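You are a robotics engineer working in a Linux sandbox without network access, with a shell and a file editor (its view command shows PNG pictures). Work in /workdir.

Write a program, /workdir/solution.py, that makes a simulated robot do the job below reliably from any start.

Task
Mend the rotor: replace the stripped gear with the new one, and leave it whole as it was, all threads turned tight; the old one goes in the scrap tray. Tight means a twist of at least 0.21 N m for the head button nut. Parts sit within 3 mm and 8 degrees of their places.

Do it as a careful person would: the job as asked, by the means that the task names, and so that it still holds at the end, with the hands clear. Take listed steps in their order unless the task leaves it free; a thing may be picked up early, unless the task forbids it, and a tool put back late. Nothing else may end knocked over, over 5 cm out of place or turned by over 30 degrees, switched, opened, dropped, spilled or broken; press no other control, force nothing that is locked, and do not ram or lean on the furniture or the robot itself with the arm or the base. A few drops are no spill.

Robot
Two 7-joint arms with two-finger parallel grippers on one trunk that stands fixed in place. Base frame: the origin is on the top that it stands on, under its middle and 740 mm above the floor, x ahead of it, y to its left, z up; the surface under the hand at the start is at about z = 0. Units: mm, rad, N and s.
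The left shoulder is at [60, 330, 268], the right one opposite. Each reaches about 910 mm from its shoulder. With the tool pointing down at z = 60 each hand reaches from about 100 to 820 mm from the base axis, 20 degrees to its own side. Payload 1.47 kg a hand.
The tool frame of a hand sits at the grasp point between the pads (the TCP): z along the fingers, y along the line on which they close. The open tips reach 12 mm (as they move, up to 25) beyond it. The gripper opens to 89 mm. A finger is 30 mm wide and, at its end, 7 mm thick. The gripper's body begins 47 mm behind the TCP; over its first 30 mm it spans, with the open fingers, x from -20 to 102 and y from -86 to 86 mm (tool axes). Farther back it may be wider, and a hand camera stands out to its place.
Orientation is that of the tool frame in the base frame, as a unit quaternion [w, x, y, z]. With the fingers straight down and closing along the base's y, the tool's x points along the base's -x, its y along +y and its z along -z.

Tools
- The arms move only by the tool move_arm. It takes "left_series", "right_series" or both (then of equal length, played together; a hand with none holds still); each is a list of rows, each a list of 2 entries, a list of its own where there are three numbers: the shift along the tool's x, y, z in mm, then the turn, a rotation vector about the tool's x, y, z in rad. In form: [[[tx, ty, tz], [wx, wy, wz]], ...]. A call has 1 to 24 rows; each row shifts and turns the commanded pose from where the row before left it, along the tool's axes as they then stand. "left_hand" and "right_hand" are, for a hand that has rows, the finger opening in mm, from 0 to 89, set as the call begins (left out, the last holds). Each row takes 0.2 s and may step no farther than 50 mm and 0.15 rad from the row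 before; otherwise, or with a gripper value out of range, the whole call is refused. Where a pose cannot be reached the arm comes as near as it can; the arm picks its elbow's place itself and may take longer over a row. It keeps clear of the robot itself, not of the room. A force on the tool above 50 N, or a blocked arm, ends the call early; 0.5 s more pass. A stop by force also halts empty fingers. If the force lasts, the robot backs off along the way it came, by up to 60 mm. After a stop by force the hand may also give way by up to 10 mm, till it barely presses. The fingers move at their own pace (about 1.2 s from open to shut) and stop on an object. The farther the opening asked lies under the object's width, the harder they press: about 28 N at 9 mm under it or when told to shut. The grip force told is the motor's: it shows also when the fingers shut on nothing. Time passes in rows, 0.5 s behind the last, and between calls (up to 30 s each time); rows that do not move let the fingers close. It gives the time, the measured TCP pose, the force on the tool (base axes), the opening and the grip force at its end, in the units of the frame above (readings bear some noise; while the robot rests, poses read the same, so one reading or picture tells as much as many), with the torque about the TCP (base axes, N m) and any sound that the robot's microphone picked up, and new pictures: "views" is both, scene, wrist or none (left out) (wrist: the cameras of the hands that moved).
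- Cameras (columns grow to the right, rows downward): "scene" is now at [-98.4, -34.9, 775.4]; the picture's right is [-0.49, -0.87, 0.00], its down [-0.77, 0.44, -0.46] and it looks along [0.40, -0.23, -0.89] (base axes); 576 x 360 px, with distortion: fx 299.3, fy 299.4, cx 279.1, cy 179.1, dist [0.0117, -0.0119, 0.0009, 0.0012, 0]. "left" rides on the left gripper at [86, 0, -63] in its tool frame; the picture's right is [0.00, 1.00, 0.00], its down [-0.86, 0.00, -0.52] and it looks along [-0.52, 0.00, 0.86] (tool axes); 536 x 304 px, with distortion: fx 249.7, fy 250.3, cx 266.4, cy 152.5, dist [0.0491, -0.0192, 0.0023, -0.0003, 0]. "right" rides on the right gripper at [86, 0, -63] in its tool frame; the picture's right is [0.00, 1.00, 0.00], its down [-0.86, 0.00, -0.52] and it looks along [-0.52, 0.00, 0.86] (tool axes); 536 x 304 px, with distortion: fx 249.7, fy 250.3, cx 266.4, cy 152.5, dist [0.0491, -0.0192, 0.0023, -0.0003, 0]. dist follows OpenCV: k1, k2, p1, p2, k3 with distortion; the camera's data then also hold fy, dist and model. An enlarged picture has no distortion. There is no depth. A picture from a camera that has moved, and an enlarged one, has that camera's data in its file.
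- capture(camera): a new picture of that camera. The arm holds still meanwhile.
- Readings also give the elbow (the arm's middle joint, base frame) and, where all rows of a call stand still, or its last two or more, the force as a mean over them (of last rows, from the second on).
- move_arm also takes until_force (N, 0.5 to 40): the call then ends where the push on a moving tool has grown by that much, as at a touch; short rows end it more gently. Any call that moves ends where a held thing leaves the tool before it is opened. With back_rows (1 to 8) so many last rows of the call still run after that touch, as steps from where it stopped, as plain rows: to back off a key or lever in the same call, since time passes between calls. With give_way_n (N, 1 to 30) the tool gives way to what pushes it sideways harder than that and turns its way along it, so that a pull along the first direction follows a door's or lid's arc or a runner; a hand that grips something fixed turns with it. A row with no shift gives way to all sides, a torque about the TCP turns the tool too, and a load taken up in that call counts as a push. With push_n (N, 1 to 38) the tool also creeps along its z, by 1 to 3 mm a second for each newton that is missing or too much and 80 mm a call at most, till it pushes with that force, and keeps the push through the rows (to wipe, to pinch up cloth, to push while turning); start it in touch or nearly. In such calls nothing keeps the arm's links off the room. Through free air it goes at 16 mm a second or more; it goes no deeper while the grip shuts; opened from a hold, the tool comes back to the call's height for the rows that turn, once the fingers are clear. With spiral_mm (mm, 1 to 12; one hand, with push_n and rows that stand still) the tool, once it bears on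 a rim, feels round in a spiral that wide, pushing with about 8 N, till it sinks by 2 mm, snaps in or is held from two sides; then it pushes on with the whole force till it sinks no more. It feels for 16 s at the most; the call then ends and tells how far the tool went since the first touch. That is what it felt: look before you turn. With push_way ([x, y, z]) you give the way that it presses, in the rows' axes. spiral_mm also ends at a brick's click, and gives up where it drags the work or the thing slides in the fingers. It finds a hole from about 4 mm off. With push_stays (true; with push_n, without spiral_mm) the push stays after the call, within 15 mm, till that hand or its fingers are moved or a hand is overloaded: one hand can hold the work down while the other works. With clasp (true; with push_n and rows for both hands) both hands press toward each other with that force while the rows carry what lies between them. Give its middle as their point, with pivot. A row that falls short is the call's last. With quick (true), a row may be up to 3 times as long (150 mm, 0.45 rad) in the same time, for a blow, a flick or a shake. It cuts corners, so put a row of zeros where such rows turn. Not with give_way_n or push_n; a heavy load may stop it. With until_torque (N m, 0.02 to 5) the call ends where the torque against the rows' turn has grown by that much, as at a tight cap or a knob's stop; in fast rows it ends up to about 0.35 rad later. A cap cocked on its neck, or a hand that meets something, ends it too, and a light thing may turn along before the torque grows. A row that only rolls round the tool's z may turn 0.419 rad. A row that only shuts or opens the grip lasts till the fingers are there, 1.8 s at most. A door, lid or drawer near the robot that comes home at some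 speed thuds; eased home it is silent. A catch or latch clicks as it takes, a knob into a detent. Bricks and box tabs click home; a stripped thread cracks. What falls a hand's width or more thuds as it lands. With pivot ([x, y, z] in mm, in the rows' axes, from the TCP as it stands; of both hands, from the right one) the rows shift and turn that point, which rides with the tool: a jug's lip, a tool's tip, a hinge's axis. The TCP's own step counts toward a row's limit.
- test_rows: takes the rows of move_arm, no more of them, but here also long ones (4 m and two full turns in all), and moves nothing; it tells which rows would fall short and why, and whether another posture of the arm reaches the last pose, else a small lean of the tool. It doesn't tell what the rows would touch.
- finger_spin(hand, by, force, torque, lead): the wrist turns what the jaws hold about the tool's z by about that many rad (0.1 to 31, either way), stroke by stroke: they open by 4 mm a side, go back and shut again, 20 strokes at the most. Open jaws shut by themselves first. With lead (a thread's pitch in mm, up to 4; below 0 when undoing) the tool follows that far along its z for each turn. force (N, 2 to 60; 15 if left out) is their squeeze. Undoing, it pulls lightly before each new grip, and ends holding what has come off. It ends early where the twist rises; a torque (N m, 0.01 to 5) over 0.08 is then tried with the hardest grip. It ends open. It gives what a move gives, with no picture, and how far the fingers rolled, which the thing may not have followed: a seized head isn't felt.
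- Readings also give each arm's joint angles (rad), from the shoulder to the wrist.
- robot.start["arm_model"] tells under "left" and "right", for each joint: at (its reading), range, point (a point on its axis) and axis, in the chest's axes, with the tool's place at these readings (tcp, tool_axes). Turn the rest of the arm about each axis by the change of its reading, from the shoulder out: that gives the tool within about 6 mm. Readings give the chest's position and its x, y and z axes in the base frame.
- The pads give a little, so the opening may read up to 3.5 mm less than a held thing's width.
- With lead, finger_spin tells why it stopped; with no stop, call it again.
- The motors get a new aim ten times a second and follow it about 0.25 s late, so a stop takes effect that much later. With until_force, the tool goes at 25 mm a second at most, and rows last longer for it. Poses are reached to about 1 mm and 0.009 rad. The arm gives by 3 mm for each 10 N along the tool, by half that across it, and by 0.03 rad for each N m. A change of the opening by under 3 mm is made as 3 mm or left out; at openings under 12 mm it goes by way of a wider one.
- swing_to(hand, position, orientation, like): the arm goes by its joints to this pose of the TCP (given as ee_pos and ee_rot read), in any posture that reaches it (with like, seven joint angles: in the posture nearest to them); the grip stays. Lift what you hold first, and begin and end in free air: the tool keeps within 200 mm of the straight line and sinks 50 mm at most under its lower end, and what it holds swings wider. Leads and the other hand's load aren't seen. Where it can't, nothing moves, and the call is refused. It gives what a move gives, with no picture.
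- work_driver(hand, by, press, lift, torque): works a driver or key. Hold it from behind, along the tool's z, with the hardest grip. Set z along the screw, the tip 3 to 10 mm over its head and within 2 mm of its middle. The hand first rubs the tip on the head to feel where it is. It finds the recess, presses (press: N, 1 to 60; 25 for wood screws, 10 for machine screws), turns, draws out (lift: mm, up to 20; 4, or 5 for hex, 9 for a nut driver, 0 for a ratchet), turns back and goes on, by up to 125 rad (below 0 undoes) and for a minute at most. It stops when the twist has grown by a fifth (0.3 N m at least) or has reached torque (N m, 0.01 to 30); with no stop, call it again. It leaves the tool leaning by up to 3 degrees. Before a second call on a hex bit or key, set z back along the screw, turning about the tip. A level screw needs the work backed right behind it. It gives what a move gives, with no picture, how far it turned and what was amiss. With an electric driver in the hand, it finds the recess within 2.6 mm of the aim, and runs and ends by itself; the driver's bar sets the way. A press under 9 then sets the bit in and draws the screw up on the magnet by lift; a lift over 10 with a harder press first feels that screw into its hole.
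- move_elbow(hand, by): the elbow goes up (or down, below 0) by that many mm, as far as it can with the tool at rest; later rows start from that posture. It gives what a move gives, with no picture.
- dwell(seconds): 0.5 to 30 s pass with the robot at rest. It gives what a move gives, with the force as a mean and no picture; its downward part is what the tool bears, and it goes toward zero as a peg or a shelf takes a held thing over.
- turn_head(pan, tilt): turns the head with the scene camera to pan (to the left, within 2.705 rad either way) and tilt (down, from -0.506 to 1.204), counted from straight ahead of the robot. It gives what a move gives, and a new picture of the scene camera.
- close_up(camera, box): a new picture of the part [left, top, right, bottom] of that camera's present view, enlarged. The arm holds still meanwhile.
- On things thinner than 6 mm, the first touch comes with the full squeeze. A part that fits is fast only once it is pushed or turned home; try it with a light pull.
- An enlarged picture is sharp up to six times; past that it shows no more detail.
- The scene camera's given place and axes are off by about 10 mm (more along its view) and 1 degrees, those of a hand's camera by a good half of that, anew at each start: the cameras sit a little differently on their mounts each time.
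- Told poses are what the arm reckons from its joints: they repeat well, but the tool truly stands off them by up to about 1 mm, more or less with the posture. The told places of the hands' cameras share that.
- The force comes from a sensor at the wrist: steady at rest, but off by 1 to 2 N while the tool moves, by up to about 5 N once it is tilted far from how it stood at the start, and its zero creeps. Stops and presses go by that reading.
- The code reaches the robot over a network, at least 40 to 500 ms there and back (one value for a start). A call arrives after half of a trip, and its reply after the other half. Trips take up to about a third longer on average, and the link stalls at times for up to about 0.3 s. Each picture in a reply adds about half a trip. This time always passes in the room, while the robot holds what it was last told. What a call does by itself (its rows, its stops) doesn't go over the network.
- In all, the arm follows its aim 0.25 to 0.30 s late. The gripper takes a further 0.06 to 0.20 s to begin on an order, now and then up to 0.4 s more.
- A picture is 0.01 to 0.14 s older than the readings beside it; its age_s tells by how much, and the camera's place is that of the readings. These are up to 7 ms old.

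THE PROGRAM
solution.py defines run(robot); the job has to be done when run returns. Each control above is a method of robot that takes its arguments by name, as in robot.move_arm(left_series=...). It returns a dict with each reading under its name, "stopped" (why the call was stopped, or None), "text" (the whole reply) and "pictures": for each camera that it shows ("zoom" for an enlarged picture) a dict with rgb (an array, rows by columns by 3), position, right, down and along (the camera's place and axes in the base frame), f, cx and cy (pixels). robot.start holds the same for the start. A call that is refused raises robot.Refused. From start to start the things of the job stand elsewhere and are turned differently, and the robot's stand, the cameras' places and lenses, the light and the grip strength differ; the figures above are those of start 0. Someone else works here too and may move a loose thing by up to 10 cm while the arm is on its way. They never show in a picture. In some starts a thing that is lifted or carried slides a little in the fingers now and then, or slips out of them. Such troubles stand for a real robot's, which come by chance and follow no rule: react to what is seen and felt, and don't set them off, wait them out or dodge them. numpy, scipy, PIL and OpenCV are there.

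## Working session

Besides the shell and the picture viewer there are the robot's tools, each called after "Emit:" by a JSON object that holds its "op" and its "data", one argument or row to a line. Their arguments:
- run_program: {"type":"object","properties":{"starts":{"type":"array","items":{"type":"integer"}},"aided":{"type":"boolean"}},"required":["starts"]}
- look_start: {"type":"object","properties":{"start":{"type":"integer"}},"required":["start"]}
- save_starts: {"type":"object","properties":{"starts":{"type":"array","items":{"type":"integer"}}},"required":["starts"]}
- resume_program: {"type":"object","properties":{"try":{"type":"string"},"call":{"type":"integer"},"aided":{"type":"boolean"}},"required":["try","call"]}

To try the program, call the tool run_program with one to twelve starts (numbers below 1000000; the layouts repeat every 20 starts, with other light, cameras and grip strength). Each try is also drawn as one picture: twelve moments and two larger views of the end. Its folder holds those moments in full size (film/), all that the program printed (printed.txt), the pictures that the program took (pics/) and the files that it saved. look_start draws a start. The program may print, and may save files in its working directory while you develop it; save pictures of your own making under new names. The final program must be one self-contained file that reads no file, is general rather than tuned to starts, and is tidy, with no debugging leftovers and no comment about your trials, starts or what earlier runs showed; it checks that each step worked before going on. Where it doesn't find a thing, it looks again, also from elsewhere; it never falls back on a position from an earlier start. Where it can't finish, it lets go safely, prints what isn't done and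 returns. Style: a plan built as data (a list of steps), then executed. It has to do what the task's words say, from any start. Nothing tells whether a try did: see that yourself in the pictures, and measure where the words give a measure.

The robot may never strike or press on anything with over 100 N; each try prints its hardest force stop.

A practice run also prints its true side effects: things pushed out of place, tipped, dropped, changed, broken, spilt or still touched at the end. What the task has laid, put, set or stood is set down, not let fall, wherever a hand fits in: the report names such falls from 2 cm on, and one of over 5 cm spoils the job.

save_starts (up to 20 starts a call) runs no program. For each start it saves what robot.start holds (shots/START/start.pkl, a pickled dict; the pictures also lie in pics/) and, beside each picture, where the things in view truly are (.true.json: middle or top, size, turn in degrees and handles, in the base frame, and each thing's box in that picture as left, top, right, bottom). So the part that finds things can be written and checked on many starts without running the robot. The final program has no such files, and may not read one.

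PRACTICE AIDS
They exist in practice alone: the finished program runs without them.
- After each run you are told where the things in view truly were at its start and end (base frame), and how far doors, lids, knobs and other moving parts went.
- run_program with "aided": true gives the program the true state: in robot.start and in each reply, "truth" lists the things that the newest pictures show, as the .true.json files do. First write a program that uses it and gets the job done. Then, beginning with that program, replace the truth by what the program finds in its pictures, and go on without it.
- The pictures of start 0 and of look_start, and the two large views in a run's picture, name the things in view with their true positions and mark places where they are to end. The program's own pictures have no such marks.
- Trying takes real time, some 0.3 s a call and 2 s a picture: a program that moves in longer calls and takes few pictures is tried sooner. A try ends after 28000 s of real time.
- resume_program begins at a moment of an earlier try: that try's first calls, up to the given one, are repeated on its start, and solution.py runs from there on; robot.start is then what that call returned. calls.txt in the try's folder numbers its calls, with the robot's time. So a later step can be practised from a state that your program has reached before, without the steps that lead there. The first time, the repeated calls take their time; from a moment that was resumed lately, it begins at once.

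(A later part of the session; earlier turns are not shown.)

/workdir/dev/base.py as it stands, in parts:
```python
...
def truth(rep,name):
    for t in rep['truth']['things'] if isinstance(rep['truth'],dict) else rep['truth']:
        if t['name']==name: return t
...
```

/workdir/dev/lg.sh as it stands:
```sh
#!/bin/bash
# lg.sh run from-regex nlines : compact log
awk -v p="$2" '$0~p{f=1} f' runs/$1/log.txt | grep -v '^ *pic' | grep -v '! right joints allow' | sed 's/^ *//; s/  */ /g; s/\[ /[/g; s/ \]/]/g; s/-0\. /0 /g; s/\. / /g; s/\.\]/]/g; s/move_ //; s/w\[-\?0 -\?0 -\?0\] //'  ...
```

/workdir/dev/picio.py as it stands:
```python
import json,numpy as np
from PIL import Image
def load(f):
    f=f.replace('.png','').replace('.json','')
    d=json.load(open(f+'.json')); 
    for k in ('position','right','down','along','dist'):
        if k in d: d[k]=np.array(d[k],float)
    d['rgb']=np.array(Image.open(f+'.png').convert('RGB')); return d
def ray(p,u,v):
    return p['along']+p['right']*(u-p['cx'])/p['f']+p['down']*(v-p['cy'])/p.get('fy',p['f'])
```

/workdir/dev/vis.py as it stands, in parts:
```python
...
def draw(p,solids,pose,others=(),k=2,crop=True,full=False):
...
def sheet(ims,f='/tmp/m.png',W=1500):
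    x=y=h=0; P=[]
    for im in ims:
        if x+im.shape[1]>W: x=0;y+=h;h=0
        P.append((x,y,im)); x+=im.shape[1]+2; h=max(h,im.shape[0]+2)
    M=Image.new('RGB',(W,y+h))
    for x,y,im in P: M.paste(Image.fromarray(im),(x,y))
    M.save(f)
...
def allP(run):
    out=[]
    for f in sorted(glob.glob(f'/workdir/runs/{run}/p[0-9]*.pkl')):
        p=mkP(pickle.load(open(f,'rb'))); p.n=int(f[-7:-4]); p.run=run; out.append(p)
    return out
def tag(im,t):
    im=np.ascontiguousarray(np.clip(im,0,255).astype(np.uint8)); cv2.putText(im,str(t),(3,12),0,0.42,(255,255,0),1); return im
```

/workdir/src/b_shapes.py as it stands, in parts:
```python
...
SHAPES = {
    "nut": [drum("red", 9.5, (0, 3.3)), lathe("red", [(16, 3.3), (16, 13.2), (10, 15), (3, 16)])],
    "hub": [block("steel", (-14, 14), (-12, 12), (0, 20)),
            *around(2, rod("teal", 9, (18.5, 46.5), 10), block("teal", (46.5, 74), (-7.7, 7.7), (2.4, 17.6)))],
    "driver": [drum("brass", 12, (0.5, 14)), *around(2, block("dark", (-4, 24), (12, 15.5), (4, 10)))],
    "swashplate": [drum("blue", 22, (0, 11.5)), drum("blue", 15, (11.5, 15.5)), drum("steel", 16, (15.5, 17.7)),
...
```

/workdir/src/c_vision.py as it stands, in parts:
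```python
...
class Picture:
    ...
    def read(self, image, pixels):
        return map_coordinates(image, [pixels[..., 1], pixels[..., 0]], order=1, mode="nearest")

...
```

Emit:
{"op": "run_program", "data": {
  "starts": [1,2,3,6,9,11,13,14,15,16,17,19],
  "aided": true
}}

```text
start 1: the program ran to its end; ended at 862 s after 443 calls; force stops 0; side effects: none; picture: runs/018_start1/film.png
truly, at the start (base frame, mm): mast stand middle [301.0, -149.0, 88.0], turned -146.0 degrees; tail drive gear middle [301.0, -149.0, 39.0], turned -146.0 degrees; new gear middle [131.0, 58.0, 18.0], turned 106.0 degrees; bearing bridge middle [308.0, -159.0, 96.0], turned -146.0 degrees; swashplate middle [308.0, -159.0, 105.0], turned -146.0 degrees; swash driver middle [301.0, -149.0, 124.0], turned -146.0 degrees; rotor hub middle [301.0, -149.0, 145.0], turned -146.0 degrees; head button nut middle [301.0, -149.0, 163.0], turned -146.0 degrees; stripped gear middle [301.0, -149.0, 54.0], turned -146.0 degrees; rotor leaflet middle [548.0, -120.0, 133.0], turned -92.0 degrees; grey kit board middle [286.0, -141.0, 11.0], turned -90.0 degrees; scrap tray middle [314.0, -401.0, 22.0], turned -90.0 degrees
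truly, at the end (base frame, mm): mast stand middle [301.0, -149.0, 88.0], turned -146.0 degrees; tail drive gear middle [301.0, -149.0, 39.0], turned -146.0 degrees; new gear middle [301.0, -149.0, 54.0], turned -146.0 degrees; bearing bridge middle [308.0, -159.0, 96.0], turned -146.0 degrees; swashplate middle [308.0, -159.0, 105.0], turned -146.0 degrees; swash driver middle [301.0, -149.0, 124.0], turned -145.0 degrees; rotor hub middle [302.0, -149.0, 145.0], turned -145.0 degrees; head button nut middle [301.0, -149.0, 163.0], turned -46.0 degrees; stripped gear middle [313.0, -401.0, 24.0], turned 45.0 degrees; scrap top [314.0, -401.0, 13.0], turned -90.0 degrees; scrap tray middle [314.0, -401.0, 22.0], turned -90.0 degrees; grey kit board middle [285.0, -141.0, 11.0], turned -90.0 degrees; rotor leaflet middle [548.0, -120.0, 133.0], turned -92.0 degrees
The nut is tight at 0.32 N m.
inspect: not seen in its place: driver
The rotor is mended.
t 861.7 calls 443 pics 101

start 2: the program ran to its end; ended at 859 s after 425 calls; force stops 0; side effects: none; picture: runs/018_start2/film.png
truly, at the start (base frame, mm): mast stand middle [270.0, -166.0, 88.0], turned -87.0 degrees; tail drive gear middle [270.0, -166.0, 39.0], turned -87.0 degrees; new gear middle [171.0, -7.0, 20.0], turned -94.0 degrees; bearing bridge middle [282.0, -165.0, 96.0], turned -87.0 degrees; swashplate middle [282.0, -165.0, 105.0], turned -87.0 degrees; swash driver middle [270.0, -166.0, 124.0], turned -87.0 degrees; rotor hub middle [270.0, -166.0, 145.0], turned -87.0 degrees; head button nut middle [270.0, -166.0, 163.0], turned -87.0 degrees; stripped gear middle [270.0, -166.0, 54.0], turned -87.0 degrees; scrap top [320.0, -400.0, 13.0], turned -90.0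 degrees; rotor leaflet middle [554.0, -130.0, 133.0], turned -91.0 degrees; scrap tray middle [320.0, -400.0, 22.0], turned -90.0 degrees; grey kit board middle [290.0, -140.0, 11.0], turned -90.0 degrees
truly, at the end (base frame, mm): mast stand middle [270.0, -166.0, 88.0], turned -87.0 degrees; tail drive gear middle [270.0, -166.0, 39.0], turned -92.0 degrees; new gear middle [270.0, -166.0, 54.0], turned -147.0 degrees; bearing bridge middle [283.0, -165.0, 96.0], turned -87.0 degrees; swashplate middle [281.0, -165.0, 105.0], turned -87.0 degrees; swash driver middle [270.0, -166.0, 124.0], turned -87.0 degrees; rotor hub middle [270.0, -166.0, 145.0], turned -87.0 degrees; head button nut middle [270.0, -166.0, 163.0], turned 12.0 degrees; stripped gear middle [319.0, -399.0, 24.0], turned -135.0 degrees; scrap top [320.0, -400.0, 13.0], turned -90.0 degrees; scrap tray middle [320.0, -400.0, 22.0], turned -90.0 degrees; rotor leaflet middle [554.0, -130.0, 133.0], turned -91.0 degrees; grey kit board middle [290.0, -140.0, 11.0], turned -90.0 degrees
The nut is tight at 0.31 N m.
The rotor is mended.
t 859.3 calls 425 pics 91

start 3: the program ran to its end; ended at 781 s after 442 calls; force stops 0; side effects: none; picture: runs/018_start3/film.png
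truly, at the start (base frame, mm): mast stand middle [268.0, -181.0, 88.0], turned -75.0 degrees; tail drive gear middle [268.0, -181.0, 39.0], turned -75.0 degrees; new gear middle [154.0, 25.0, 20.0], turned 33.0 degrees; bearing bridge middle [280.0, -177.0, 96.0], turned -75.0 degrees; swashplate middle [279.0, -178.0, 105.0], turned -75.0 degrees; swash driver middle [268.0, -181.0, 124.0], turned -75.0 degrees; rotor hub middle [268.0, -181.0, 145.0], turned -75.0 degrees; head button nut middle [268.0, -181.0, 163.0], turned -75.0 degrees; stripped gear middle [268.0, -181.0, 54.0], turned -75.0 degrees; scrap top [320.0, -400.0, 13.0], turned -90.0 degrees; rotor leaflet middle [555.0, -123.0, 133.0], turned -91.0 degrees; grey kit board middle [290.0, -140.0, 11.0], turned -90.0 degrees; scrap tray middle [320.0, -400.0, 22.0], turned -90.0 degrees
truly, at the end (base frame, mm): mast stand middle [268.0, -181.0, 88.0], turned -75.0 degrees; tail drive gear middle [268.0, -181.0, 39.0], turned -75.0 degrees; new gear middle [268.0, -181.0, 54.0], turned -13.0 degrees; bearing bridge middle [280.0, -177.0, 96.0], turned -75.0 degrees; swashplate middle [280.0, -177.0, 105.0], turned -75.0 degrees; swash driver middle [268.0, -181.0, 124.0], turned -75.0 degrees; rotor hub middle [268.0, -181.0, 145.0], turned -75.0 degrees; head button nut middle [268.0, -181.0, 163.0], turned -87.0 degrees; stripped gear middle [320.0, -400.0, 24.0], turned -138.0 degrees; scrap top [320.0, -400.0, 13.0], turned -90.0 degrees; scrap tray middle [320.0, -400.0, 22.0], turned -90.0 degrees; rotor leaflet middle [555.0, -123.0, 133.0], turned -91.0 degrees; grey kit board middle [290.0, -140.0, 11.0], turned -90.0 degrees
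The nut is tight at 0.31 N m.
inspect: not seen in its place: driver
The rotor is mended.
t 780.8 calls 442 pics 95

start 6: the program ran to its end; ended at 877 s after 482 calls; force stops 0; side effects: none; picture: runs/018_start6/film.png
truly, at the start (base frame, mm): mast stand middle [304.0, -150.0, 88.0], turned -94.0 degrees; tail drive gear middle [304.0, -150.0, 39.0], turned -94.0 degrees; new gear middle [144.0, 58.0, 19.0], turned 94.0 degrees; bearing bridge middle [316.0, -151.0, 96.0], turned -94.0 degrees; swashplate middle [316.0, -151.0, 105.0], turned -94.0 degrees; swash driver middle [304.0, -150.0, 124.0], turned -94.0 degrees; rotor hub middle [304.0, -150.0, 145.0], turned -94.0 degrees; head button nut middle [304.0, -150.0, 163.0], turned -94.0 degrees; stripped gear middle [304.0, -150.0, 54.0], turned -94.0 degrees; scrap top [320.0, -400.0, 13.0], turned -90.0 degrees; scrap tray middle [320.0, -400.0, 22.0], turned -90.0 degrees; grey kit board middle [290.0, -140.0, 11.0], turned -90.0 degrees; rotor leaflet middle [554.0, -221.0, 133.0], turned -88.0 degrees
truly, at the end (base frame, mm): mast stand middle [303.0, -150.0, 88.0], turned -93.0 degrees; tail drive gear middle [303.0, -150.0, 39.0], turned -93.0 degrees; new gear middle [304.0, -150.0, 54.0], turned 86.0 degrees; bearing bridge middle [316.0, -151.0, 96.0], turned -93.0 degrees; swashplate middle [315.0, -151.0, 105.0], turned -92.0 degrees; swash driver middle [303.0, -150.0, 124.0], turned -94.0 degrees; rotor hub middle [304.0, -150.0, 145.0], turned -94.0 degrees; head button nut middle [303.0, -150.0, 163.0], turned -127.0 degrees; stripped gear middle [320.0, -400.0, 24.0], turned -134.0 degrees; scrap top [320.0, -400.0, 13.0], turned -90.0 degrees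; scrap tray middle [320.0, -400.0, 22.0], turned -90.0 degrees; rotor leaflet middle [554.0, -221.0, 133.0], turned -88.0 degrees; grey kit board middle [290.0, -140.0, 11.0], turned -90.0 degrees
set_aside bridge: the bridge has slipped from the fingers
The nut is tight at 0.30 N m.
The rotor is mended.
t 877.0 calls 482 pics 96

start 9: the program ran to its end; ended at 471 s after 255 calls; force stops 0; side effects: none; picture: runs/018_start9/film.png
truly, at the start (base frame, mm): mast stand middle [294.0, -157.0, 88.0], turned -76.0 degrees; tail drive gear middle [294.0, -157.0, 39.0], turned -76.0 degrees; new gear middle [144.0, 51.0, 20.0], turned -123.0 degrees; bearing bridge middle [306.0, -154.0, 96.0], turned -76.0 degrees; swashplate middle [305.0, -154.0, 105.0], turned -76.0 degrees; swash driver middle [294.0, -157.0, 124.0], turned -76.0 degrees; rotor hub middle [294.0, -157.0, 145.0], turned -76.0 degrees; head button nut middle [294.0, -157.0, 163.0], turned -76.0 degrees; stripped gear middle [294.0, -157.0, 54.0], turned -76.0 degrees; scrap top [311.0, -402.0, 13.0], turned -90.0 degrees; scrap tray middle [311.0, -402.0, 22.0], turned -90.0 degrees; rotor leaflet middle [550.0, -193.0, 133.0], turned -90.0 degrees
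truly, at the end (base frame, mm): mast stand middle [294.0, -157.0, 88.0], turned -76.0 degrees; tail drive gear middle [294.0, -157.0, 39.0], turned -76.0 degrees; new gear middle [144.0, 50.0, 20.0], turned -123.0 degrees; shaft collar middle [294.0, -157.0, 72.0], turned -76.0 degrees; bearing bridge middle [181.0, -153.0, 26.0], turned -90.0 degrees; swashplate middle [301.0, 7.0, 21.0], turned -30.0 degrees; swash driver middle [331.0, 142.0, 16.0], turned -135.0 degrees; rotor hub middle [378.0, 62.0, 19.0], turned -105.0 degrees; head button nut middle [372.0, 170.0, 17.0], turned -26.0 degrees; stripped gear middle [294.0, -157.0, 54.0], turned -76.0 degrees; scrap top [311.0, -402.0, 13.0], turned -90.0 degrees; rotor leaflet middle [550.0, -193.0, 133.0], turned -90.0 degrees; grey kit board middle [282.0, -142.0, 11.0], turned -90.0 degrees; scrap tray middle [311.0, -402.0, 22.0], turned -90.0 degrees
set_aside collar: the collar has slipped from the fingers
set_aside collar: the collar is nowhere to be seen
set_aside collar: the collar is nowhere to be seen
set_aside collar: the collar is nowhere to be seen
set_aside collar: the collar is nowhere to be seen
set_aside collar: the collar is nowhere to be seen
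Not done: set_aside collar; scrap old gear; mount new gear; mount collar; mount bridge; mount swashplate; mount driver; mount hub; start_thread nut; screw_down nut; tighten nut; inspect.
t 471.3 calls 255 pics 72

start 11: the program ran to its end; ended at 936 s after 480 calls; force stops 0; side effects: none; picture: runs/018_start11/film.png
truly, at the start (base frame, mm): mast stand middle [305.0, -140.0, 88.0], turned -85.0 degrees; tail drive gear middle [305.0, -140.0, 39.0], turned -85.0 degrees; new gear middle [140.0, 61.0, 19.0], turned 170.0 degrees; bearing bridge middle [317.0, -139.0, 96.0], turned -85.0 degrees; swashplate middle [317.0, -139.0, 105.0], turned -85.0 degrees; swash driver middle [305.0, -140.0, 124.0], turned -85.0 degrees; rotor hub middle [305.0, -140.0, 145.0], turned -85.0 degrees; head button nut middle [305.0, -140.0, 163.0], turned -85.0 degrees; stripped gear middle [305.0, -140.0, 54.0], turned -85.0 degrees; scrap top [320.0, -400.0, 13.0], turned -90.0 degrees; scrap tray middle [320.0, -400.0, 22.0], turned -90.0 degrees; rotor leaflet middle [557.0, -134.0, 133.0], turned -90.0 degrees; grey kit board middle [290.0, -140.0, 11.0], turned -90.0 degrees
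truly, at the end (base frame, mm): mast stand middle [305.0, -139.0, 88.0], turned -86.0 degrees; tail drive gear middle [305.0, -139.0, 39.0], turned -85.0 degrees; new gear middle [305.0, -139.0, 54.0], turned 155.0 degrees; bearing bridge middle [317.0, -138.0, 96.0], turned -86.0 degrees; swashplate middle [316.0, -138.0, 105.0], turned -85.0 degrees; swash driver middle [305.0, -139.0, 124.0], turned -86.0 degrees; rotor hub middle [305.0, -139.0, 145.0], turned -86.0 degrees; head button nut middle [305.0, -139.0, 163.0], turned -60.0 degrees; stripped gear middle [320.0, -398.0, 24.0], turned -135.0 degrees; scrap top [320.0, -400.0, 13.0], turned -90.0 degrees; scrap tray middle [320.0, -400.0, 22.0], turned -90.0 degrees; rotor leaflet middle [557.0, -134.0, 133.0], turned -90.0 degrees; grey kit board middle [290.0, -140.0, 11.0], turned -90.0 degrees
mount bridge: stopped in row 7 (right hand): the held thing left the tool; the commanded pose is now the measured one
start_thread nut: stopped in row 6 (right hand): the held thing left the tool; the commanded pose is now the measured one
The nut is tight at 0.30 N m.
The rotor is mended.
t 936.4 calls 480 pics 115

start 13: the program ran to its end; ended at 910 s after 439 calls; force stops 0; side effects: none; picture: runs/018_start13/film.png
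truly, at the start (base frame, mm): mast stand middle [280.0, -182.0, 88.0], turned -111.0 degrees; tail drive gear middle [280.0, -182.0, 39.0], turned -111.0 degrees; new gear middle [139.0, 4.0, 18.0], turned 4.0 degrees; bearing bridge middle [292.0, -187.0, 96.0], turned -111.0 degrees; swashplate middle [291.0, -187.0, 105.0], turned -111.0 degrees; swash driver middle [280.0, -182.0, 124.0], turned -111.0 degrees; rotor hub middle [280.0, -182.0, 145.0], turned -111.0 degrees; head button nut middle [280.0, -182.0, 163.0], turned -111.0 degrees; stripped gear middle [280.0, -182.0, 54.0], turned -111.0 degrees; scrap top [320.0, -400.0, 13.0], turned -90.0 degrees; rotor leaflet middle [555.0, -164.0, 133.0], turned -88.0 degrees; grey kit board middle [290.0, -140.0, 11.0], turned -90.0 degrees; scrap tray middle [320.0, -400.0, 22.0], turned -90.0 degrees
truly, at the end (base frame, mm): mast stand middle [281.0, -183.0, 88.0], turned -111.0 degrees; tail drive gear middle [281.0, -183.0, 39.0], turned -110.0 degrees; new gear middle [281.0, -182.0, 54.0], turned -49.0 degrees; bearing bridge middle [292.0, -187.0, 96.0], turned -110.0 degrees; swashplate middle [292.0, -186.0, 105.0], turned -111.0 degrees; swash driver middle [280.0, -183.0, 124.0], turned -111.0 degrees; rotor hub middle [281.0, -182.0, 145.0], turned -111.0 degrees; head button nut middle [281.0, -183.0, 163.0], turned -13.0 degrees; stripped gear middle [319.0, -400.0, 24.0], turned -135.0 degrees; scrap top [320.0, -400.0, 13.0], turned -90.0 degrees; scrap tray middle [320.0, -400.0, 22.0], turned -90.0 degrees; rotor leaflet middle [555.0, -164.0, 133.0], turned -88.0 degrees; grey kit board middle [290.0, -140.0, 11.0], turned -90.0 degrees
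The nut is tight at 0.32 N m.
The rotor is mended.
t 910.0 calls 439 pics 91

start 14: the program ran to its end; ended at 689 s after 324 calls; force stops 0; side effects: none; picture: runs/018_start14/film.png
truly, at the start (base frame, mm): mast stand middle [293.0, -175.0, 88.0], turned -125.0 degrees; tail drive gear middle [293.0, -175.0, 39.0], turned -125.0 degrees; new gear middle [162.0, 47.0, 20.0], turned -120.0 degrees; bearing bridge middle [303.0, -183.0, 96.0], turned -125.0 degrees; swashplate middle [303.0, -182.0, 105.0], turned -125.0 degrees; swash driver middle [293.0, -175.0, 124.0], turned -125.0 degrees; rotor hub middle [293.0, -175.0, 145.0], turned -125.0 degrees; head button nut middle [293.0, -175.0, 163.0], turned -125.0 degrees; stripped gear middle [293.0, -175.0, 54.0], turned -125.0 degrees; scrap top [316.0, -391.0, 13.0], turned -90.0 degrees; scrap tray middle [316.0, -391.0, 22.0], turned -90.0 degrees; grey kit board middle [285.0, -131.0, 11.0], turned -90.0 degrees; rotor leaflet middle [556.0, -161.0, 133.0], turned -90.0 degrees
truly, at the end (base frame, mm): mast stand middle [293.0, -175.0, 88.0], turned -125.0 degrees; tail drive gear middle [293.0, -175.0, 39.0], turned -131.0 degrees; new gear middle [293.0, -175.0, 54.0], turned 175.0 degrees; shaft collar middle [163.0, 206.0, 16.0], turned -90.0 degrees; bearing bridge middle [221.0, -88.0, 26.0], turned -120.0 degrees; swashplate middle [320.0, 4.0, 21.0], turned -45.0 degrees; swash driver middle [378.0, -52.0, 16.0], turned -105.0 degrees; rotor hub middle [383.0, 68.0, 19.0], turned -105.0 degrees; head button nut middle [372.0, 170.0, 17.0], turned -79.0 degrees; stripped gear middle [315.0, -391.0, 24.0], turned -136.0 degrees; scrap top [316.0, -391.0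, 13.0], turned -90.0 degrees
mount collar: a place is out of reach
mount collar: a place is out of reach
mount collar: a place is out of reach
mount collar: a place is out of reach
mount collar: a place is out of reach
mount collar: a place is out of reach
Not done: mount collar; mount bridge; mount swashplate; mount driver; mount hub; start_thread nut; screw_down nut; tighten nut; inspect.
t 688.8 calls 324 pics 83

start 15: the program ran to its end; ended at 844 s after 427 calls; force stops 0; side effects: none; picture: runs/018_start15/film.png
truly, at the start (base frame, mm): mast stand middle [265.0, -186.0, 88.0], turned -79.0 degrees; tail drive gear middle [265.0, -186.0, 39.0], turned -79.0 degrees; new gear middle [155.0, 25.0, 20.0], turned -13.0 degrees; bearing bridge middle [278.0, -183.0, 96.0], turned -79.0 degrees; swashplate middle [277.0, -183.0, 105.0], turned -79.0 degrees; swash driver middle [265.0, -186.0, 124.0], turned -79.0 degrees; rotor hub middle [265.0, -186.0, 145.0], turned -79.0 degrees; head button nut middle [265.0, -186.0, 163.0], turned -79.0 degrees; stripped gear middle [265.0, -186.0, 54.0], turned -79.0 degrees; scrap top [320.0, -400.0, 13.0], turned -90.0 degrees; rotor leaflet middle [556.0, -108.0, 133.0], turned -91.0 degrees; grey kit board middle [290.0, -140.0, 11.0], turned -90.0 degrees; scrap tray middle [320.0, -400.0, 22.0], turned -90.0 degrees
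truly, at the end (base frame, mm): mast stand middle [265.0, -186.0, 88.0], turned -78.0 degrees; tail drive gear middle [265.0, -187.0, 39.0], turned -73.0 degrees; new gear middle [265.0, -187.0, 54.0], turned -19.0 degrees; shaft collar middle [265.0, -187.0, 72.0], turned -174.0 degrees; bearing bridge middle [313.0, 41.0, 26.0], turned -76.0 degrees; swashplate middle [275.0, 161.0, 21.0], turned -15.0 degrees; swash driver middle [338.0, 128.0, 16.0], turned -121.0 degrees; rotor hub middle [392.0, 60.0, 19.0], turned -106.0 degrees; head button nut middle [380.0, 161.0, 17.0], turned -167.0 degrees; stripped gear middle [319.0, -400.0, 24.0], turned -134.0 degrees; scrap top [320.0, -401.0, 13.0], turned -90.0 degrees; grey kit board middle [290.0, -141.0, 11.0], turned -90.0 degrees; rotor leaflet middle [556.0, -108.0, 133.0], turned -91.0 degrees
mount bridge: the bridge lies amiss in the fingers
mount bridge: the bridge lies amiss in the fingers
mount bridge: the bridge lies amiss in the fingers
mount bridge: the bridge lies amiss in the fingers
mount bridge: the bridge lies amiss in the fingers
mount bridge: the bridge lies amiss in the fingers
Not done: mount bridge; mount swashplate; mount driver; mount hub; start_thread nut; screw_down nut; tighten nut; inspect.
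t 843.9 calls 427 pics 108

start 16: the program ran to its end; ended at 448 s after 246 calls; force stops 0; side effects: none; picture: runs/018_start16/film.png
truly, at the start (base frame, mm): mast stand middle [265.0, -180.0, 88.0], turned -116.0 degrees; tail drive gear middle [265.0, -180.0, 39.0], turned -116.0 degrees; new gear middle [158.0, 93.0, 20.0], turned 73.0 degrees; bearing bridge middle [276.0, -186.0, 96.0], turned -116.0 degrees; swashplate middle [275.0, -186.0, 105.0], turned -116.0 degrees; swash driver middle [265.0, -180.0, 124.0], turned -116.0 degrees; rotor hub middle [265.0, -180.0, 145.0], turned -116.0 degrees; head button nut middle [265.0, -180.0, 163.0], turned -116.0 degrees; stripped gear middle [265.0, -180.0, 54.0], turned -116.0 degrees; scrap top [320.0, -400.0, 13.0], turned -90.0 degrees; rotor leaflet middle [554.0, -208.0, 133.0], turned -90.0 degrees; grey kit board middle [290.0, -140.0, 11.0], turned -90.0 degrees; scrap tray middle [320.0, -400.0, 22.0], turned -90.0 degrees
truly, at the end (base frame, mm): mast stand middle [264.0, -180.0, 88.0], turned -116.0 degrees; tail drive gear middle [264.0, -180.0, 39.0], turned -116.0 degrees; new gear middle [158.0, 93.0, 20.0], turned 73.0 degrees; shaft collar middle [265.0, -180.0, 72.0], turned -113.0 degrees; bearing bridge middle [384.0, -236.0, 26.0], turned -105.0 degrees; swashplate middle [333.0, 47.0, 21.0], turned -46.0 degrees; swash driver middle [335.0, 116.0, 16.0], turned -165.0 degrees; rotor hub middle [390.0, 56.0, 19.0], turned -90.0 degrees; head button nut middle [378.0, 165.0, 17.0], turned -77.0 degrees; stripped gear middle [264.0, -180.0, 54.0], turned -116.0 degrees; scrap top [320.0, -400.0, 13.0], turned -90.0 degrees; rotor leaflet middle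 [554.0, -208.0, 133.0], turned -90.0 degrees; grey kit board middle [290.0, -140.0, 11.0], turned -90.0 degrees; scrap tray middle [320.0, -400.0, 22.0], turned -90.0 degrees
set_aside collar: the collar has slipped from the fingers
set_aside collar: the collar is nowhere to be seen
set_aside collar: the collar is nowhere to be seen
set_aside collar: the collar is nowhere to be seen
set_aside collar: the collar is nowhere to be seen
set_aside collar: the collar is nowhere to be seen
Not done: set_aside collar; scrap old gear; mount new gear; mount collar; mount bridge; mount swashplate; mount driver; mount hub; start_thread nut; screw_down nut; tighten nut; inspect.
t 447.4 calls 246 pics 72

start 17: the program ran to its end; ended at 823 s after 509 calls; force stops 0; side effects: none; picture: runs/018_start17/film.png
truly, at the start (base frame, mm): mast stand middle [247.0, -186.0, 88.0], turned -108.0 degrees; tail drive gear middle [247.0, -186.0, 39.0], turned -107.0 degrees; new gear middle [173.0, 76.0, 20.0], turned -121.0 degrees; bearing bridge middle [259.0, -189.0, 96.0], turned -107.0 degrees; swashplate middle [259.0, -189.0, 105.0], turned -107.0 degrees; swash driver middle [247.0, -186.0, 124.0], turned -107.0 degrees; rotor hub middle [247.0, -186.0, 145.0], turned -107.0 degrees; head button nut middle [247.0, -186.0, 163.0], turned -108.0 degrees; stripped gear middle [247.0, -186.0, 54.0], turned -107.0 degrees; scrap top [311.0, -389.0, 13.0], turned -89.0 degrees; rotor leaflet middle [548.0, -217.0, 133.0], turned -91.0 degrees; grey kit board middle [276.0, -129.0, 11.0], turned -89.0 degrees; scrap tray middle [311.0, -389.0, 22.0], turned -89.0 degrees
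truly, at the end (base frame, mm): mast stand middle [247.0, -186.0, 88.0], turned -107.0 degrees; tail drive gear middle [247.0, -186.0, 39.0], turned -109.0 degrees; new gear middle [248.0, -186.0, 54.0], turned -167.0 degrees; bearing bridge middle [259.0, -189.0, 96.0], turned -108.0 degrees; swashplate middle [259.0, -189.0, 105.0], turned -107.0 degrees; swash driver middle [248.0, -185.0, 124.0], turned -107.0 degrees; rotor hub middle [385.0, 64.0, 21.0], turned -90.0 degrees; head button nut middle [373.0, 171.0, 17.0], turned -70.0 degrees; stripped gear middle [310.0, -389.0, 24.0], turned -134.0 degrees; scrap top [311.0, -389.0, 13.0], turned -89.0 degrees; grey kit board middle [276.0, -129.0, 11.0], turned -89.0 degrees; rotor leaflet middle [561.0, -223.0, 133.0], turned -94.0 degrees
mount bridge: stopped in row 5 (right hand): the held thing left the tool; the commanded pose is now the measured one
mount hub: stopped in row 6 (right hand): the held thing left the tool; the commanded pose is now the measured one
mount hub: the fingers met something beside the hub
mount hub: the fingers met something beside the hub
mount hub: the fingers met something beside the hub
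mount hub: the fingers met something beside the hub
mount hub: the fingers did not find the hub
Not done: mount hub; start_thread nut; screw_down nut; tighten nut; inspect.
t 822.7 calls 509 pics 155

start 19: the program ran to its end; ended at 865 s after 455 calls; force stops 0; side effects: none; picture: runs/018_start19/film.png
truly, at the start (base frame, mm): mast stand middle [311.0, -185.0, 88.0], turned -64.0 degrees; tail drive gear middle [311.0, -185.0, 39.0], turned -64.0 degrees; new gear middle [147.0, 20.0, 20.0], turned -4.0 degrees; bearing bridge middle [322.0, -180.0, 96.0], turned -64.0 degrees; swashplate middle [322.0, -180.0, 105.0], turned -64.0 degrees; swash driver middle [311.0, -185.0, 124.0], turned -64.0 degrees; rotor hub middle [311.0, -185.0, 145.0], turned -64.0 degrees; head button nut middle [311.0, -185.0, 163.0], turned -64.0 degrees; stripped gear middle [311.0, -185.0, 54.0], turned -64.0 degrees; scrap top [312.0, -428.0, 13.0], turned -90.0 degrees; rotor leaflet middle [546.0, -146.0, 133.0], turned -89.0 degrees; grey kit board middle [282.0, -168.0, 11.0], turned -90.0 degrees; scrap tray middle [312.0, -428.0, 22.0], turned -90.0 degrees
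truly, at the end (base frame, mm): mast stand middle [311.0, -185.0, 88.0], turned -64.0 degrees; tail drive gear middle [311.0, -185.0, 39.0], turned -64.0 degrees; new gear middle [311.0, -186.0, 54.0], turned -4.0 degrees; bearing bridge middle [323.0, -180.0, 96.0], turned -64.0 degrees; swashplate middle [323.0, -180.0, 105.0], turned -65.0 degrees; swash driver middle [312.0, -185.0, 124.0], turned -65.0 degrees; rotor hub middle [312.0, -185.0, 145.0], turned -65.0 degrees; head button nut middle [311.0, -185.0, 163.0], turned 48.0 degrees; stripped gear middle [314.0, -426.0, 24.0], turned -135.0 degrees; scrap top [313.0, -428.0, 13.0], turned -90.0 degrees; scrap tray middle [313.0, -428.0, 22.0], turned -90.0 degrees; rotor leaflet middle [546.0, -146.0, 133.0], turned -89.0 degrees; grey kit board middle [282.0, -168.0, 11.0], turned -90.0 degrees
The nut is tight at 0.33 N m.
inspect: not seen in its place: driver
inspect: not seen in its place: driver
The rotor is mended.
t 865.3 calls 455 pics 99
```

```bash
cd /workdir; dev/lg.sh 018_start9 "> set_aside collar" 42 170; echo; dev/lg.sh 018_start14 "> mount collar" 50 170 | grep -v "^fit\|spot"
```

```text
> set_aside collar
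> get_hold collar
> take_off collar
> over_mast collar [0 5.8 31.1 90 148]
#147 t303.6 n4 d[-0.5 0 -164.4] p[166.9, -119.3, 239.9] F[0.0, -0.1, 0.0] Mz-0.02 gap42.4/0.0 q7 -0.244 
#148 t304.6 n1 d[0.3 0.5 -0] p[168.7, -118.9, 239.8] F[-0.2, -0.2, -0.5] Mz-0.02 gap42.4/0.1 q7 -0.25 
#149 t308.2 n14 d[37.8 120.2 -17.8] w[0.36 -0.56 1.25] {'right_hand': 35.0} p[300.2, -156.1, 240.4] F[0.5, 0.7, -0.8] Mz0.07 gap35.3/0.1 q7 0.3 
> rotor_in_place
#150 t308.2 close_up 
~ collar [294 -157 65 -76] tilt 0
fit 9s/1p agree 0.65 d[-0.4 0.6 0] -> [294.5 -156.8 8.3 -75.4 0]
< rotor_in_place True 
> reach_down collar [299.7 -155.9 95.4 14.6 148]
#151 t315.2 n4 d[76.6 0 122.6] {'until_force': 5} p[300.2, -156.0, 95.4] F[0.5, 0.5, -0.7] Mz0.05 gap35.3/0.1 q7 0.141 
#152 t318.1 n8 d[0 0 0] {'give_way_n': 2, 'right_hand': 10.0} p[300.1, -156.0, 95.2] F[0.1, 1.7, -0.4] Mz0.07 gap20.8/26.8 q7 0.141 
> draw_off
#153 t322.2 n3 d[-58.8 -0.1 -94.2] {'until_force': 9} p[299.6, -155.9, 170.7] F[0.3, 0.5, -0.6] Mz0.05 gap10.5/0.1 q7 0.234 STOP stopped in row 3 (right hand): the held t
DRIFT collar [40 -0.3 63.2] tilt -0 yaw -0
#154 t323.8 n4 d[0 0 0] {'give_way_n': 1} p[299.8, -155.9, 170.8] F[0.5, 0.5, -0.8] Mz0.06 gap10.5/0.1 q7 0.234 
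DRIFT collar [39.7 -0.4 63.5] tilt -0 yaw -0
RAISED Trouble('the collar has slipped from the fingers')
RAISED Trouble('the collar has slipped from the fingers')
RAISED Trouble('the collar has slipped from the fingers')
RAISED Trouble('the collar has slipped from the fingers')
> recover collar
#155 t325.4 n4 d[0 0 0] p[299.8, -155.9, 170.9] F[0.3, 0.6, -0.6] Mz0.07 gap10.5/0.1 q7 0.234 
DRIFT collar [39.8 -0.4 63.6] tilt -0 yaw -0
#156 t327.0 n4 d[-36.5 0.1 -58.8] p[299.6, -156.4, 239.9] F[0.4, 0.7, -0.7] Mz0.06 gap10.5/0.0 q7 0.29 
> find_on_mast collar
#157 t329.6 n9 d[21.8 14.7 -31.8] w[0.15 0.63 0.6] p[330.6, -171.3, 265.8] F[-0.3, 0.0, -0.5] Mz-0.02 gap10.5/0.1 q7 1.077 
#158 t329.6 close_up 
#159 t333.8 n15 d[-3.3 -54.8 -0.2] w[0.15 0 -1.99] p[291.9, -118.6, 265.9] F[-0.2, -0.1, -0.5] Mz-0.01 gap10.5/0.1 q7 -0.592 
#160 t333.8 close_up 
> spot collar arr ([294.08 -157.36 8.33],6)
< find_on_mast False 
> search_for collar
#161 t337.9 n14 d[-10.3 -29.4 -132.5] w[-0.36 0.3 1.59] p[239.0, -130.9, 392.7] F[-0.6, 0.0, -0.3] Mz-0.03 gap10.5/0.0 q7 0.96 
#162 t337.9 close_up 
#163 t337.9 close_up 
> spot collar
#164 t340.8 n6 d[79.1 -250 31] p[324.5, 120.2, 393.4] F[-1.6, 0.2, -0.4] Mz-0.04 gap10.5/0.0 q7 1.248 
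#165 t341.8 n1 d[0 0 0.3] p[324.7, 119.5, 393.0] F[-0.8, -0.2, -0.4] Mz-0.02 gap10.5/0.1 q7 1.246 

> mount collar
> take_for_mounting collar
> get_hold collar
> pick_up collar
> locate collar
#211 t487.2 n13 d[-99.7 -383 49.2] w[-0.17 0.75 -0.92] p[195.6, 223.9, 237.3] F[0.6, 0.2, 0.0] Mz-0.01 gap39.1/0.1 q7 0.929 
#212 t488.4 n1 d[1 0 1] p[196.7, 224.2, 235.8] F[0.4, 0.0, 0.3] Mz0.0 gap39.1/0.1 q7 0.927 
#213 t488.4 close_up 
#214 t492.7 n13 d[-3.9 -53.1 -0.8] w[0.34 0 -1.77] p[137.8, 234.7, 236.7] F[0.2, -0.7, -0.3] Mz0.0 gap39.1/0.0 q7 -0.958 
#215 t493.9 n1 d[0.1 0 0.2] w[0.01 0 -0.01] p[138.1, 234.7, 236.8] F[0.1, -0.6, 0.1] Mz-0.02 gap39.1/0.2 q7 -0.981 
#216 t493.9 close_up 
> settled collar [162.6 205.8 7.8 -90.3 0]
< settled [162.6 205.9 9 -90.6 0] 
< locate [162.6 205.9 9 -90.6 0] err [-0.4 -0.1 0] 0.0
> best_grasp collar
< best_grasp ([162.6 205.9 9 -45.6 0],G21,[166.8 210 40.1 44.4 148],35.0) 
#217 t496.8 n17 d[-24.2 26.3 -2.4] w[0.27 -0.75 1.44] {'right_hand': 35.0} p[137.8, 234.7, 236.7] F[0.0, -0.7, 0.2] Mz-0.02 gap35.2/0.1 q7 -0.981 
! right hand out of reach, approached as far as the arm can: row 1 (row 1: the arm would meet the other arm; short by 2.0 mm and 0.105 rad)
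#218 t498.0 n16 d[-23.1 25.1 -1.3] w[0.27 -0.74 1.43] {'right_hand': 35.0} p[137.8, 234.7, 236.7] F[0.1, -0.6, 0.0] Mz-0.02 gap35.2/0.2 q7 -0.981 
! right hand out of reach, approached as far as the arm can: row 1 (row 1: the arm would meet the other arm; short by 2.0 mm and 0.105 rad)
RAISED Trouble('a place is out of reach')
RAISED Trouble('a place is out of reach')
RAISED Trouble('a place is out of reach')
RAISED Trouble('a place is out of reach')
> recover collar
#219 t499.8 n4 d[0 0 0] p[137.8, 234.7, 236.7] F[0.2, -0.7, 0.1] Mz-0.01 gap35.2/0.1 q7 -0.981 
> find_on_mast collar
#220 t504.8 n20 d[-176.9 284.5 -61.2] w[-0.35 -0.11 2.65] p[328.7, -189.8, 261.1] F[0.0, -0.4, 0.2] Mz-0.01 gap35.2/0.1 q7 1.07 
#221 t506.0 n1 d[0 0 -4.3] p[328.3, -189.2, 265.3] F[0.4, -0.4, -0.2] Mz0.0 gap35.2/0.0 q7 1.068 
#222 t506.0 close_up 
#223 t510.6 n15 d[-4.2 -54.6 -0.3] w[0.14 0 -1.99] p[292.6, -135.1, 265.4] F[0.3, -0.4, 0.1] Mz0.0 gap35.2/0.0 q7 -0.581 
#224 t511.8 n1 d[-0.4 0 -0.1] p[292.1, -136.3, 265.4] F[0.4, -0.5, -0.1] Mz0.0 gap35.2/0.1 q7 -0.579 
#225 t511.8 close_up 
< find_on_mast False 
> search_for collar
#226 t516.4 n14 d[0.7 -39.6 -129.7] w[-0.35 0.3 1.54] p[239.0, -130.2, 391.1] F[0.5, -0.3, 0.0] Mz0.03 gap35.2/0.1 q7 0.932 
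#227 t516.4 close_up 
#228 t516.4 close_up 
< search_for [162 207.5 8.9 -90.6 0] err [-1 1.5 -0.1] 0.0
```

```bash
cd /workdir; dev/lg.sh 018_start15 "> mount bridge" 200 170 | grep -A2 "> check_hold" | head -30; dev/lg.sh 018_start15 "> mount bridge" 200 170 | grep -B6 -A3 "< check_hold" | head -30; cat > /tmp/a.py <<'E'
exec(open('/workdir/dev/vis.py').read())
ps=[p for p in allP('018_start9') if 'find_on_mast' in p.label][:2]
ps+=[p for p in allP('018_start15') if 'check_hold' in p.label and p.state['held']=='bridge'][:4]
ims=[]
for p in ps:
    if p.state['held']: ims.append(tag(draw(p,SHAPES['bridge'],p.tool@p.state['hold'],k=1,crop=False),p.call))
    else: ims.append(tag(draw(p,SHAPES['collar'],p.truth['collar'],k=1,crop=False),p.call))
sheet(ims,W=1100)
E
python3 /tmp/a.py
```

```text
> check_hold
#268 t550.7 close_up 
fit 6s/1p agree 0.33 d[0 0 1] -> [267.8 -186.9 214.4 -78.2 0.3]
--
> check_hold
#275 t567.0 close_up 
fit 6s/1p agree 0.30 d[0.1 -0.1 0.7] -> [311.9 25.1 64 -75 0]
--
> check_hold
#297 t601.9 close_up 
fit 6s/1p agree 0.21 d[0.1 0.2 1.3] -> [266.9 -186.3 214.2 -78.2 0.1]
fit 16s/1p agree 0.70 d[0.6 -0.1 -0] w[0 0 0.7] -> [266.8 -187.2 8.8 -77.7 0]
< rotor_in_place True held bridge [267.8 -186.9 213.4 -78.2 0.3] err [1.1 -1.5 1.4] 0.8
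< over_mast held bridge [267.8 -186.9 213.4 -78.2 0.3] err [1.1 -1.5 1.4] 0.8
> check_hold
#268 t550.7 close_up 
fit 6s/1p agree 0.33 d[0 0 1] -> [267.8 -186.9 214.4 -78.2 0.3]
< check_hold False held bridge [267.8 -186.9 213.4 -78.2 0.3] err [1.1 -1.5 1.4] 0.8
RAISED Trouble('the bridge lies amiss in the fingers')
RAISED Trouble('the bridge lies amiss in the fingers')
> recover bridge
--
~ bridge [311.9 27 212 -76] tilt 0
#274 t567.0 n6 d[0.4 0 149.6] p[303.0, 59.0, 89.7] F[-0.3, 0.2, -2.2] Mz0.0 gap29.9/28.1 q7 -0.901 
~ bridge [312.9 26 63 -76] tilt 0
> check_hold
#275 t567.0 close_up 
fit 6s/1p agree 0.30 d[0.1 -0.1 0.7] -> [311.9 25.1 64 -75 0]
< check_hold False held bridge [312 25.2 63.3 -75 0] err [-0.9 -0.7 0.3] 1.0
#276 t570.9 n2 d[0.2 0 85] {'until_force': 2.5} p[303.1, 59.4, 35.5] F[0.4, -0.3, -0.7] Mz0.01 gap29.9/27.7 q7 -0.962 STOP stopped in row 2 (right hand): the force on the
~ bridge [312.9 26 9 -76] tilt 0
> let_go
--
fit 16s/1p agree 0.82 d[1.2 -0.7 0] w[0 0 0.5] -> [266.3 -187.9 8.9 -77.9 0]
< rotor_in_place True held bridge [266.7 -186.3 212.9 -78.2 0.1] err [0 -1.9 4.9] 0.8
< over_mast held bridge [266.7 -186.3 212.9 -78.2 0.1] err [0 -1.9 4.9] 0.8
> check_hold
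#297 t601.9 close_up 
fit 6s/1p agree 0.21 d[0.1 0.2 1.3] -> [266.9 -186.3 214.2 -78.2 0.1]
< check_hold False held bridge [266.7 -186.3 212.9 -78.2 0.1] err [0 -1.9 4.9] 0.8
RAISED Trouble('the bridge lies amiss in the fingers')
```

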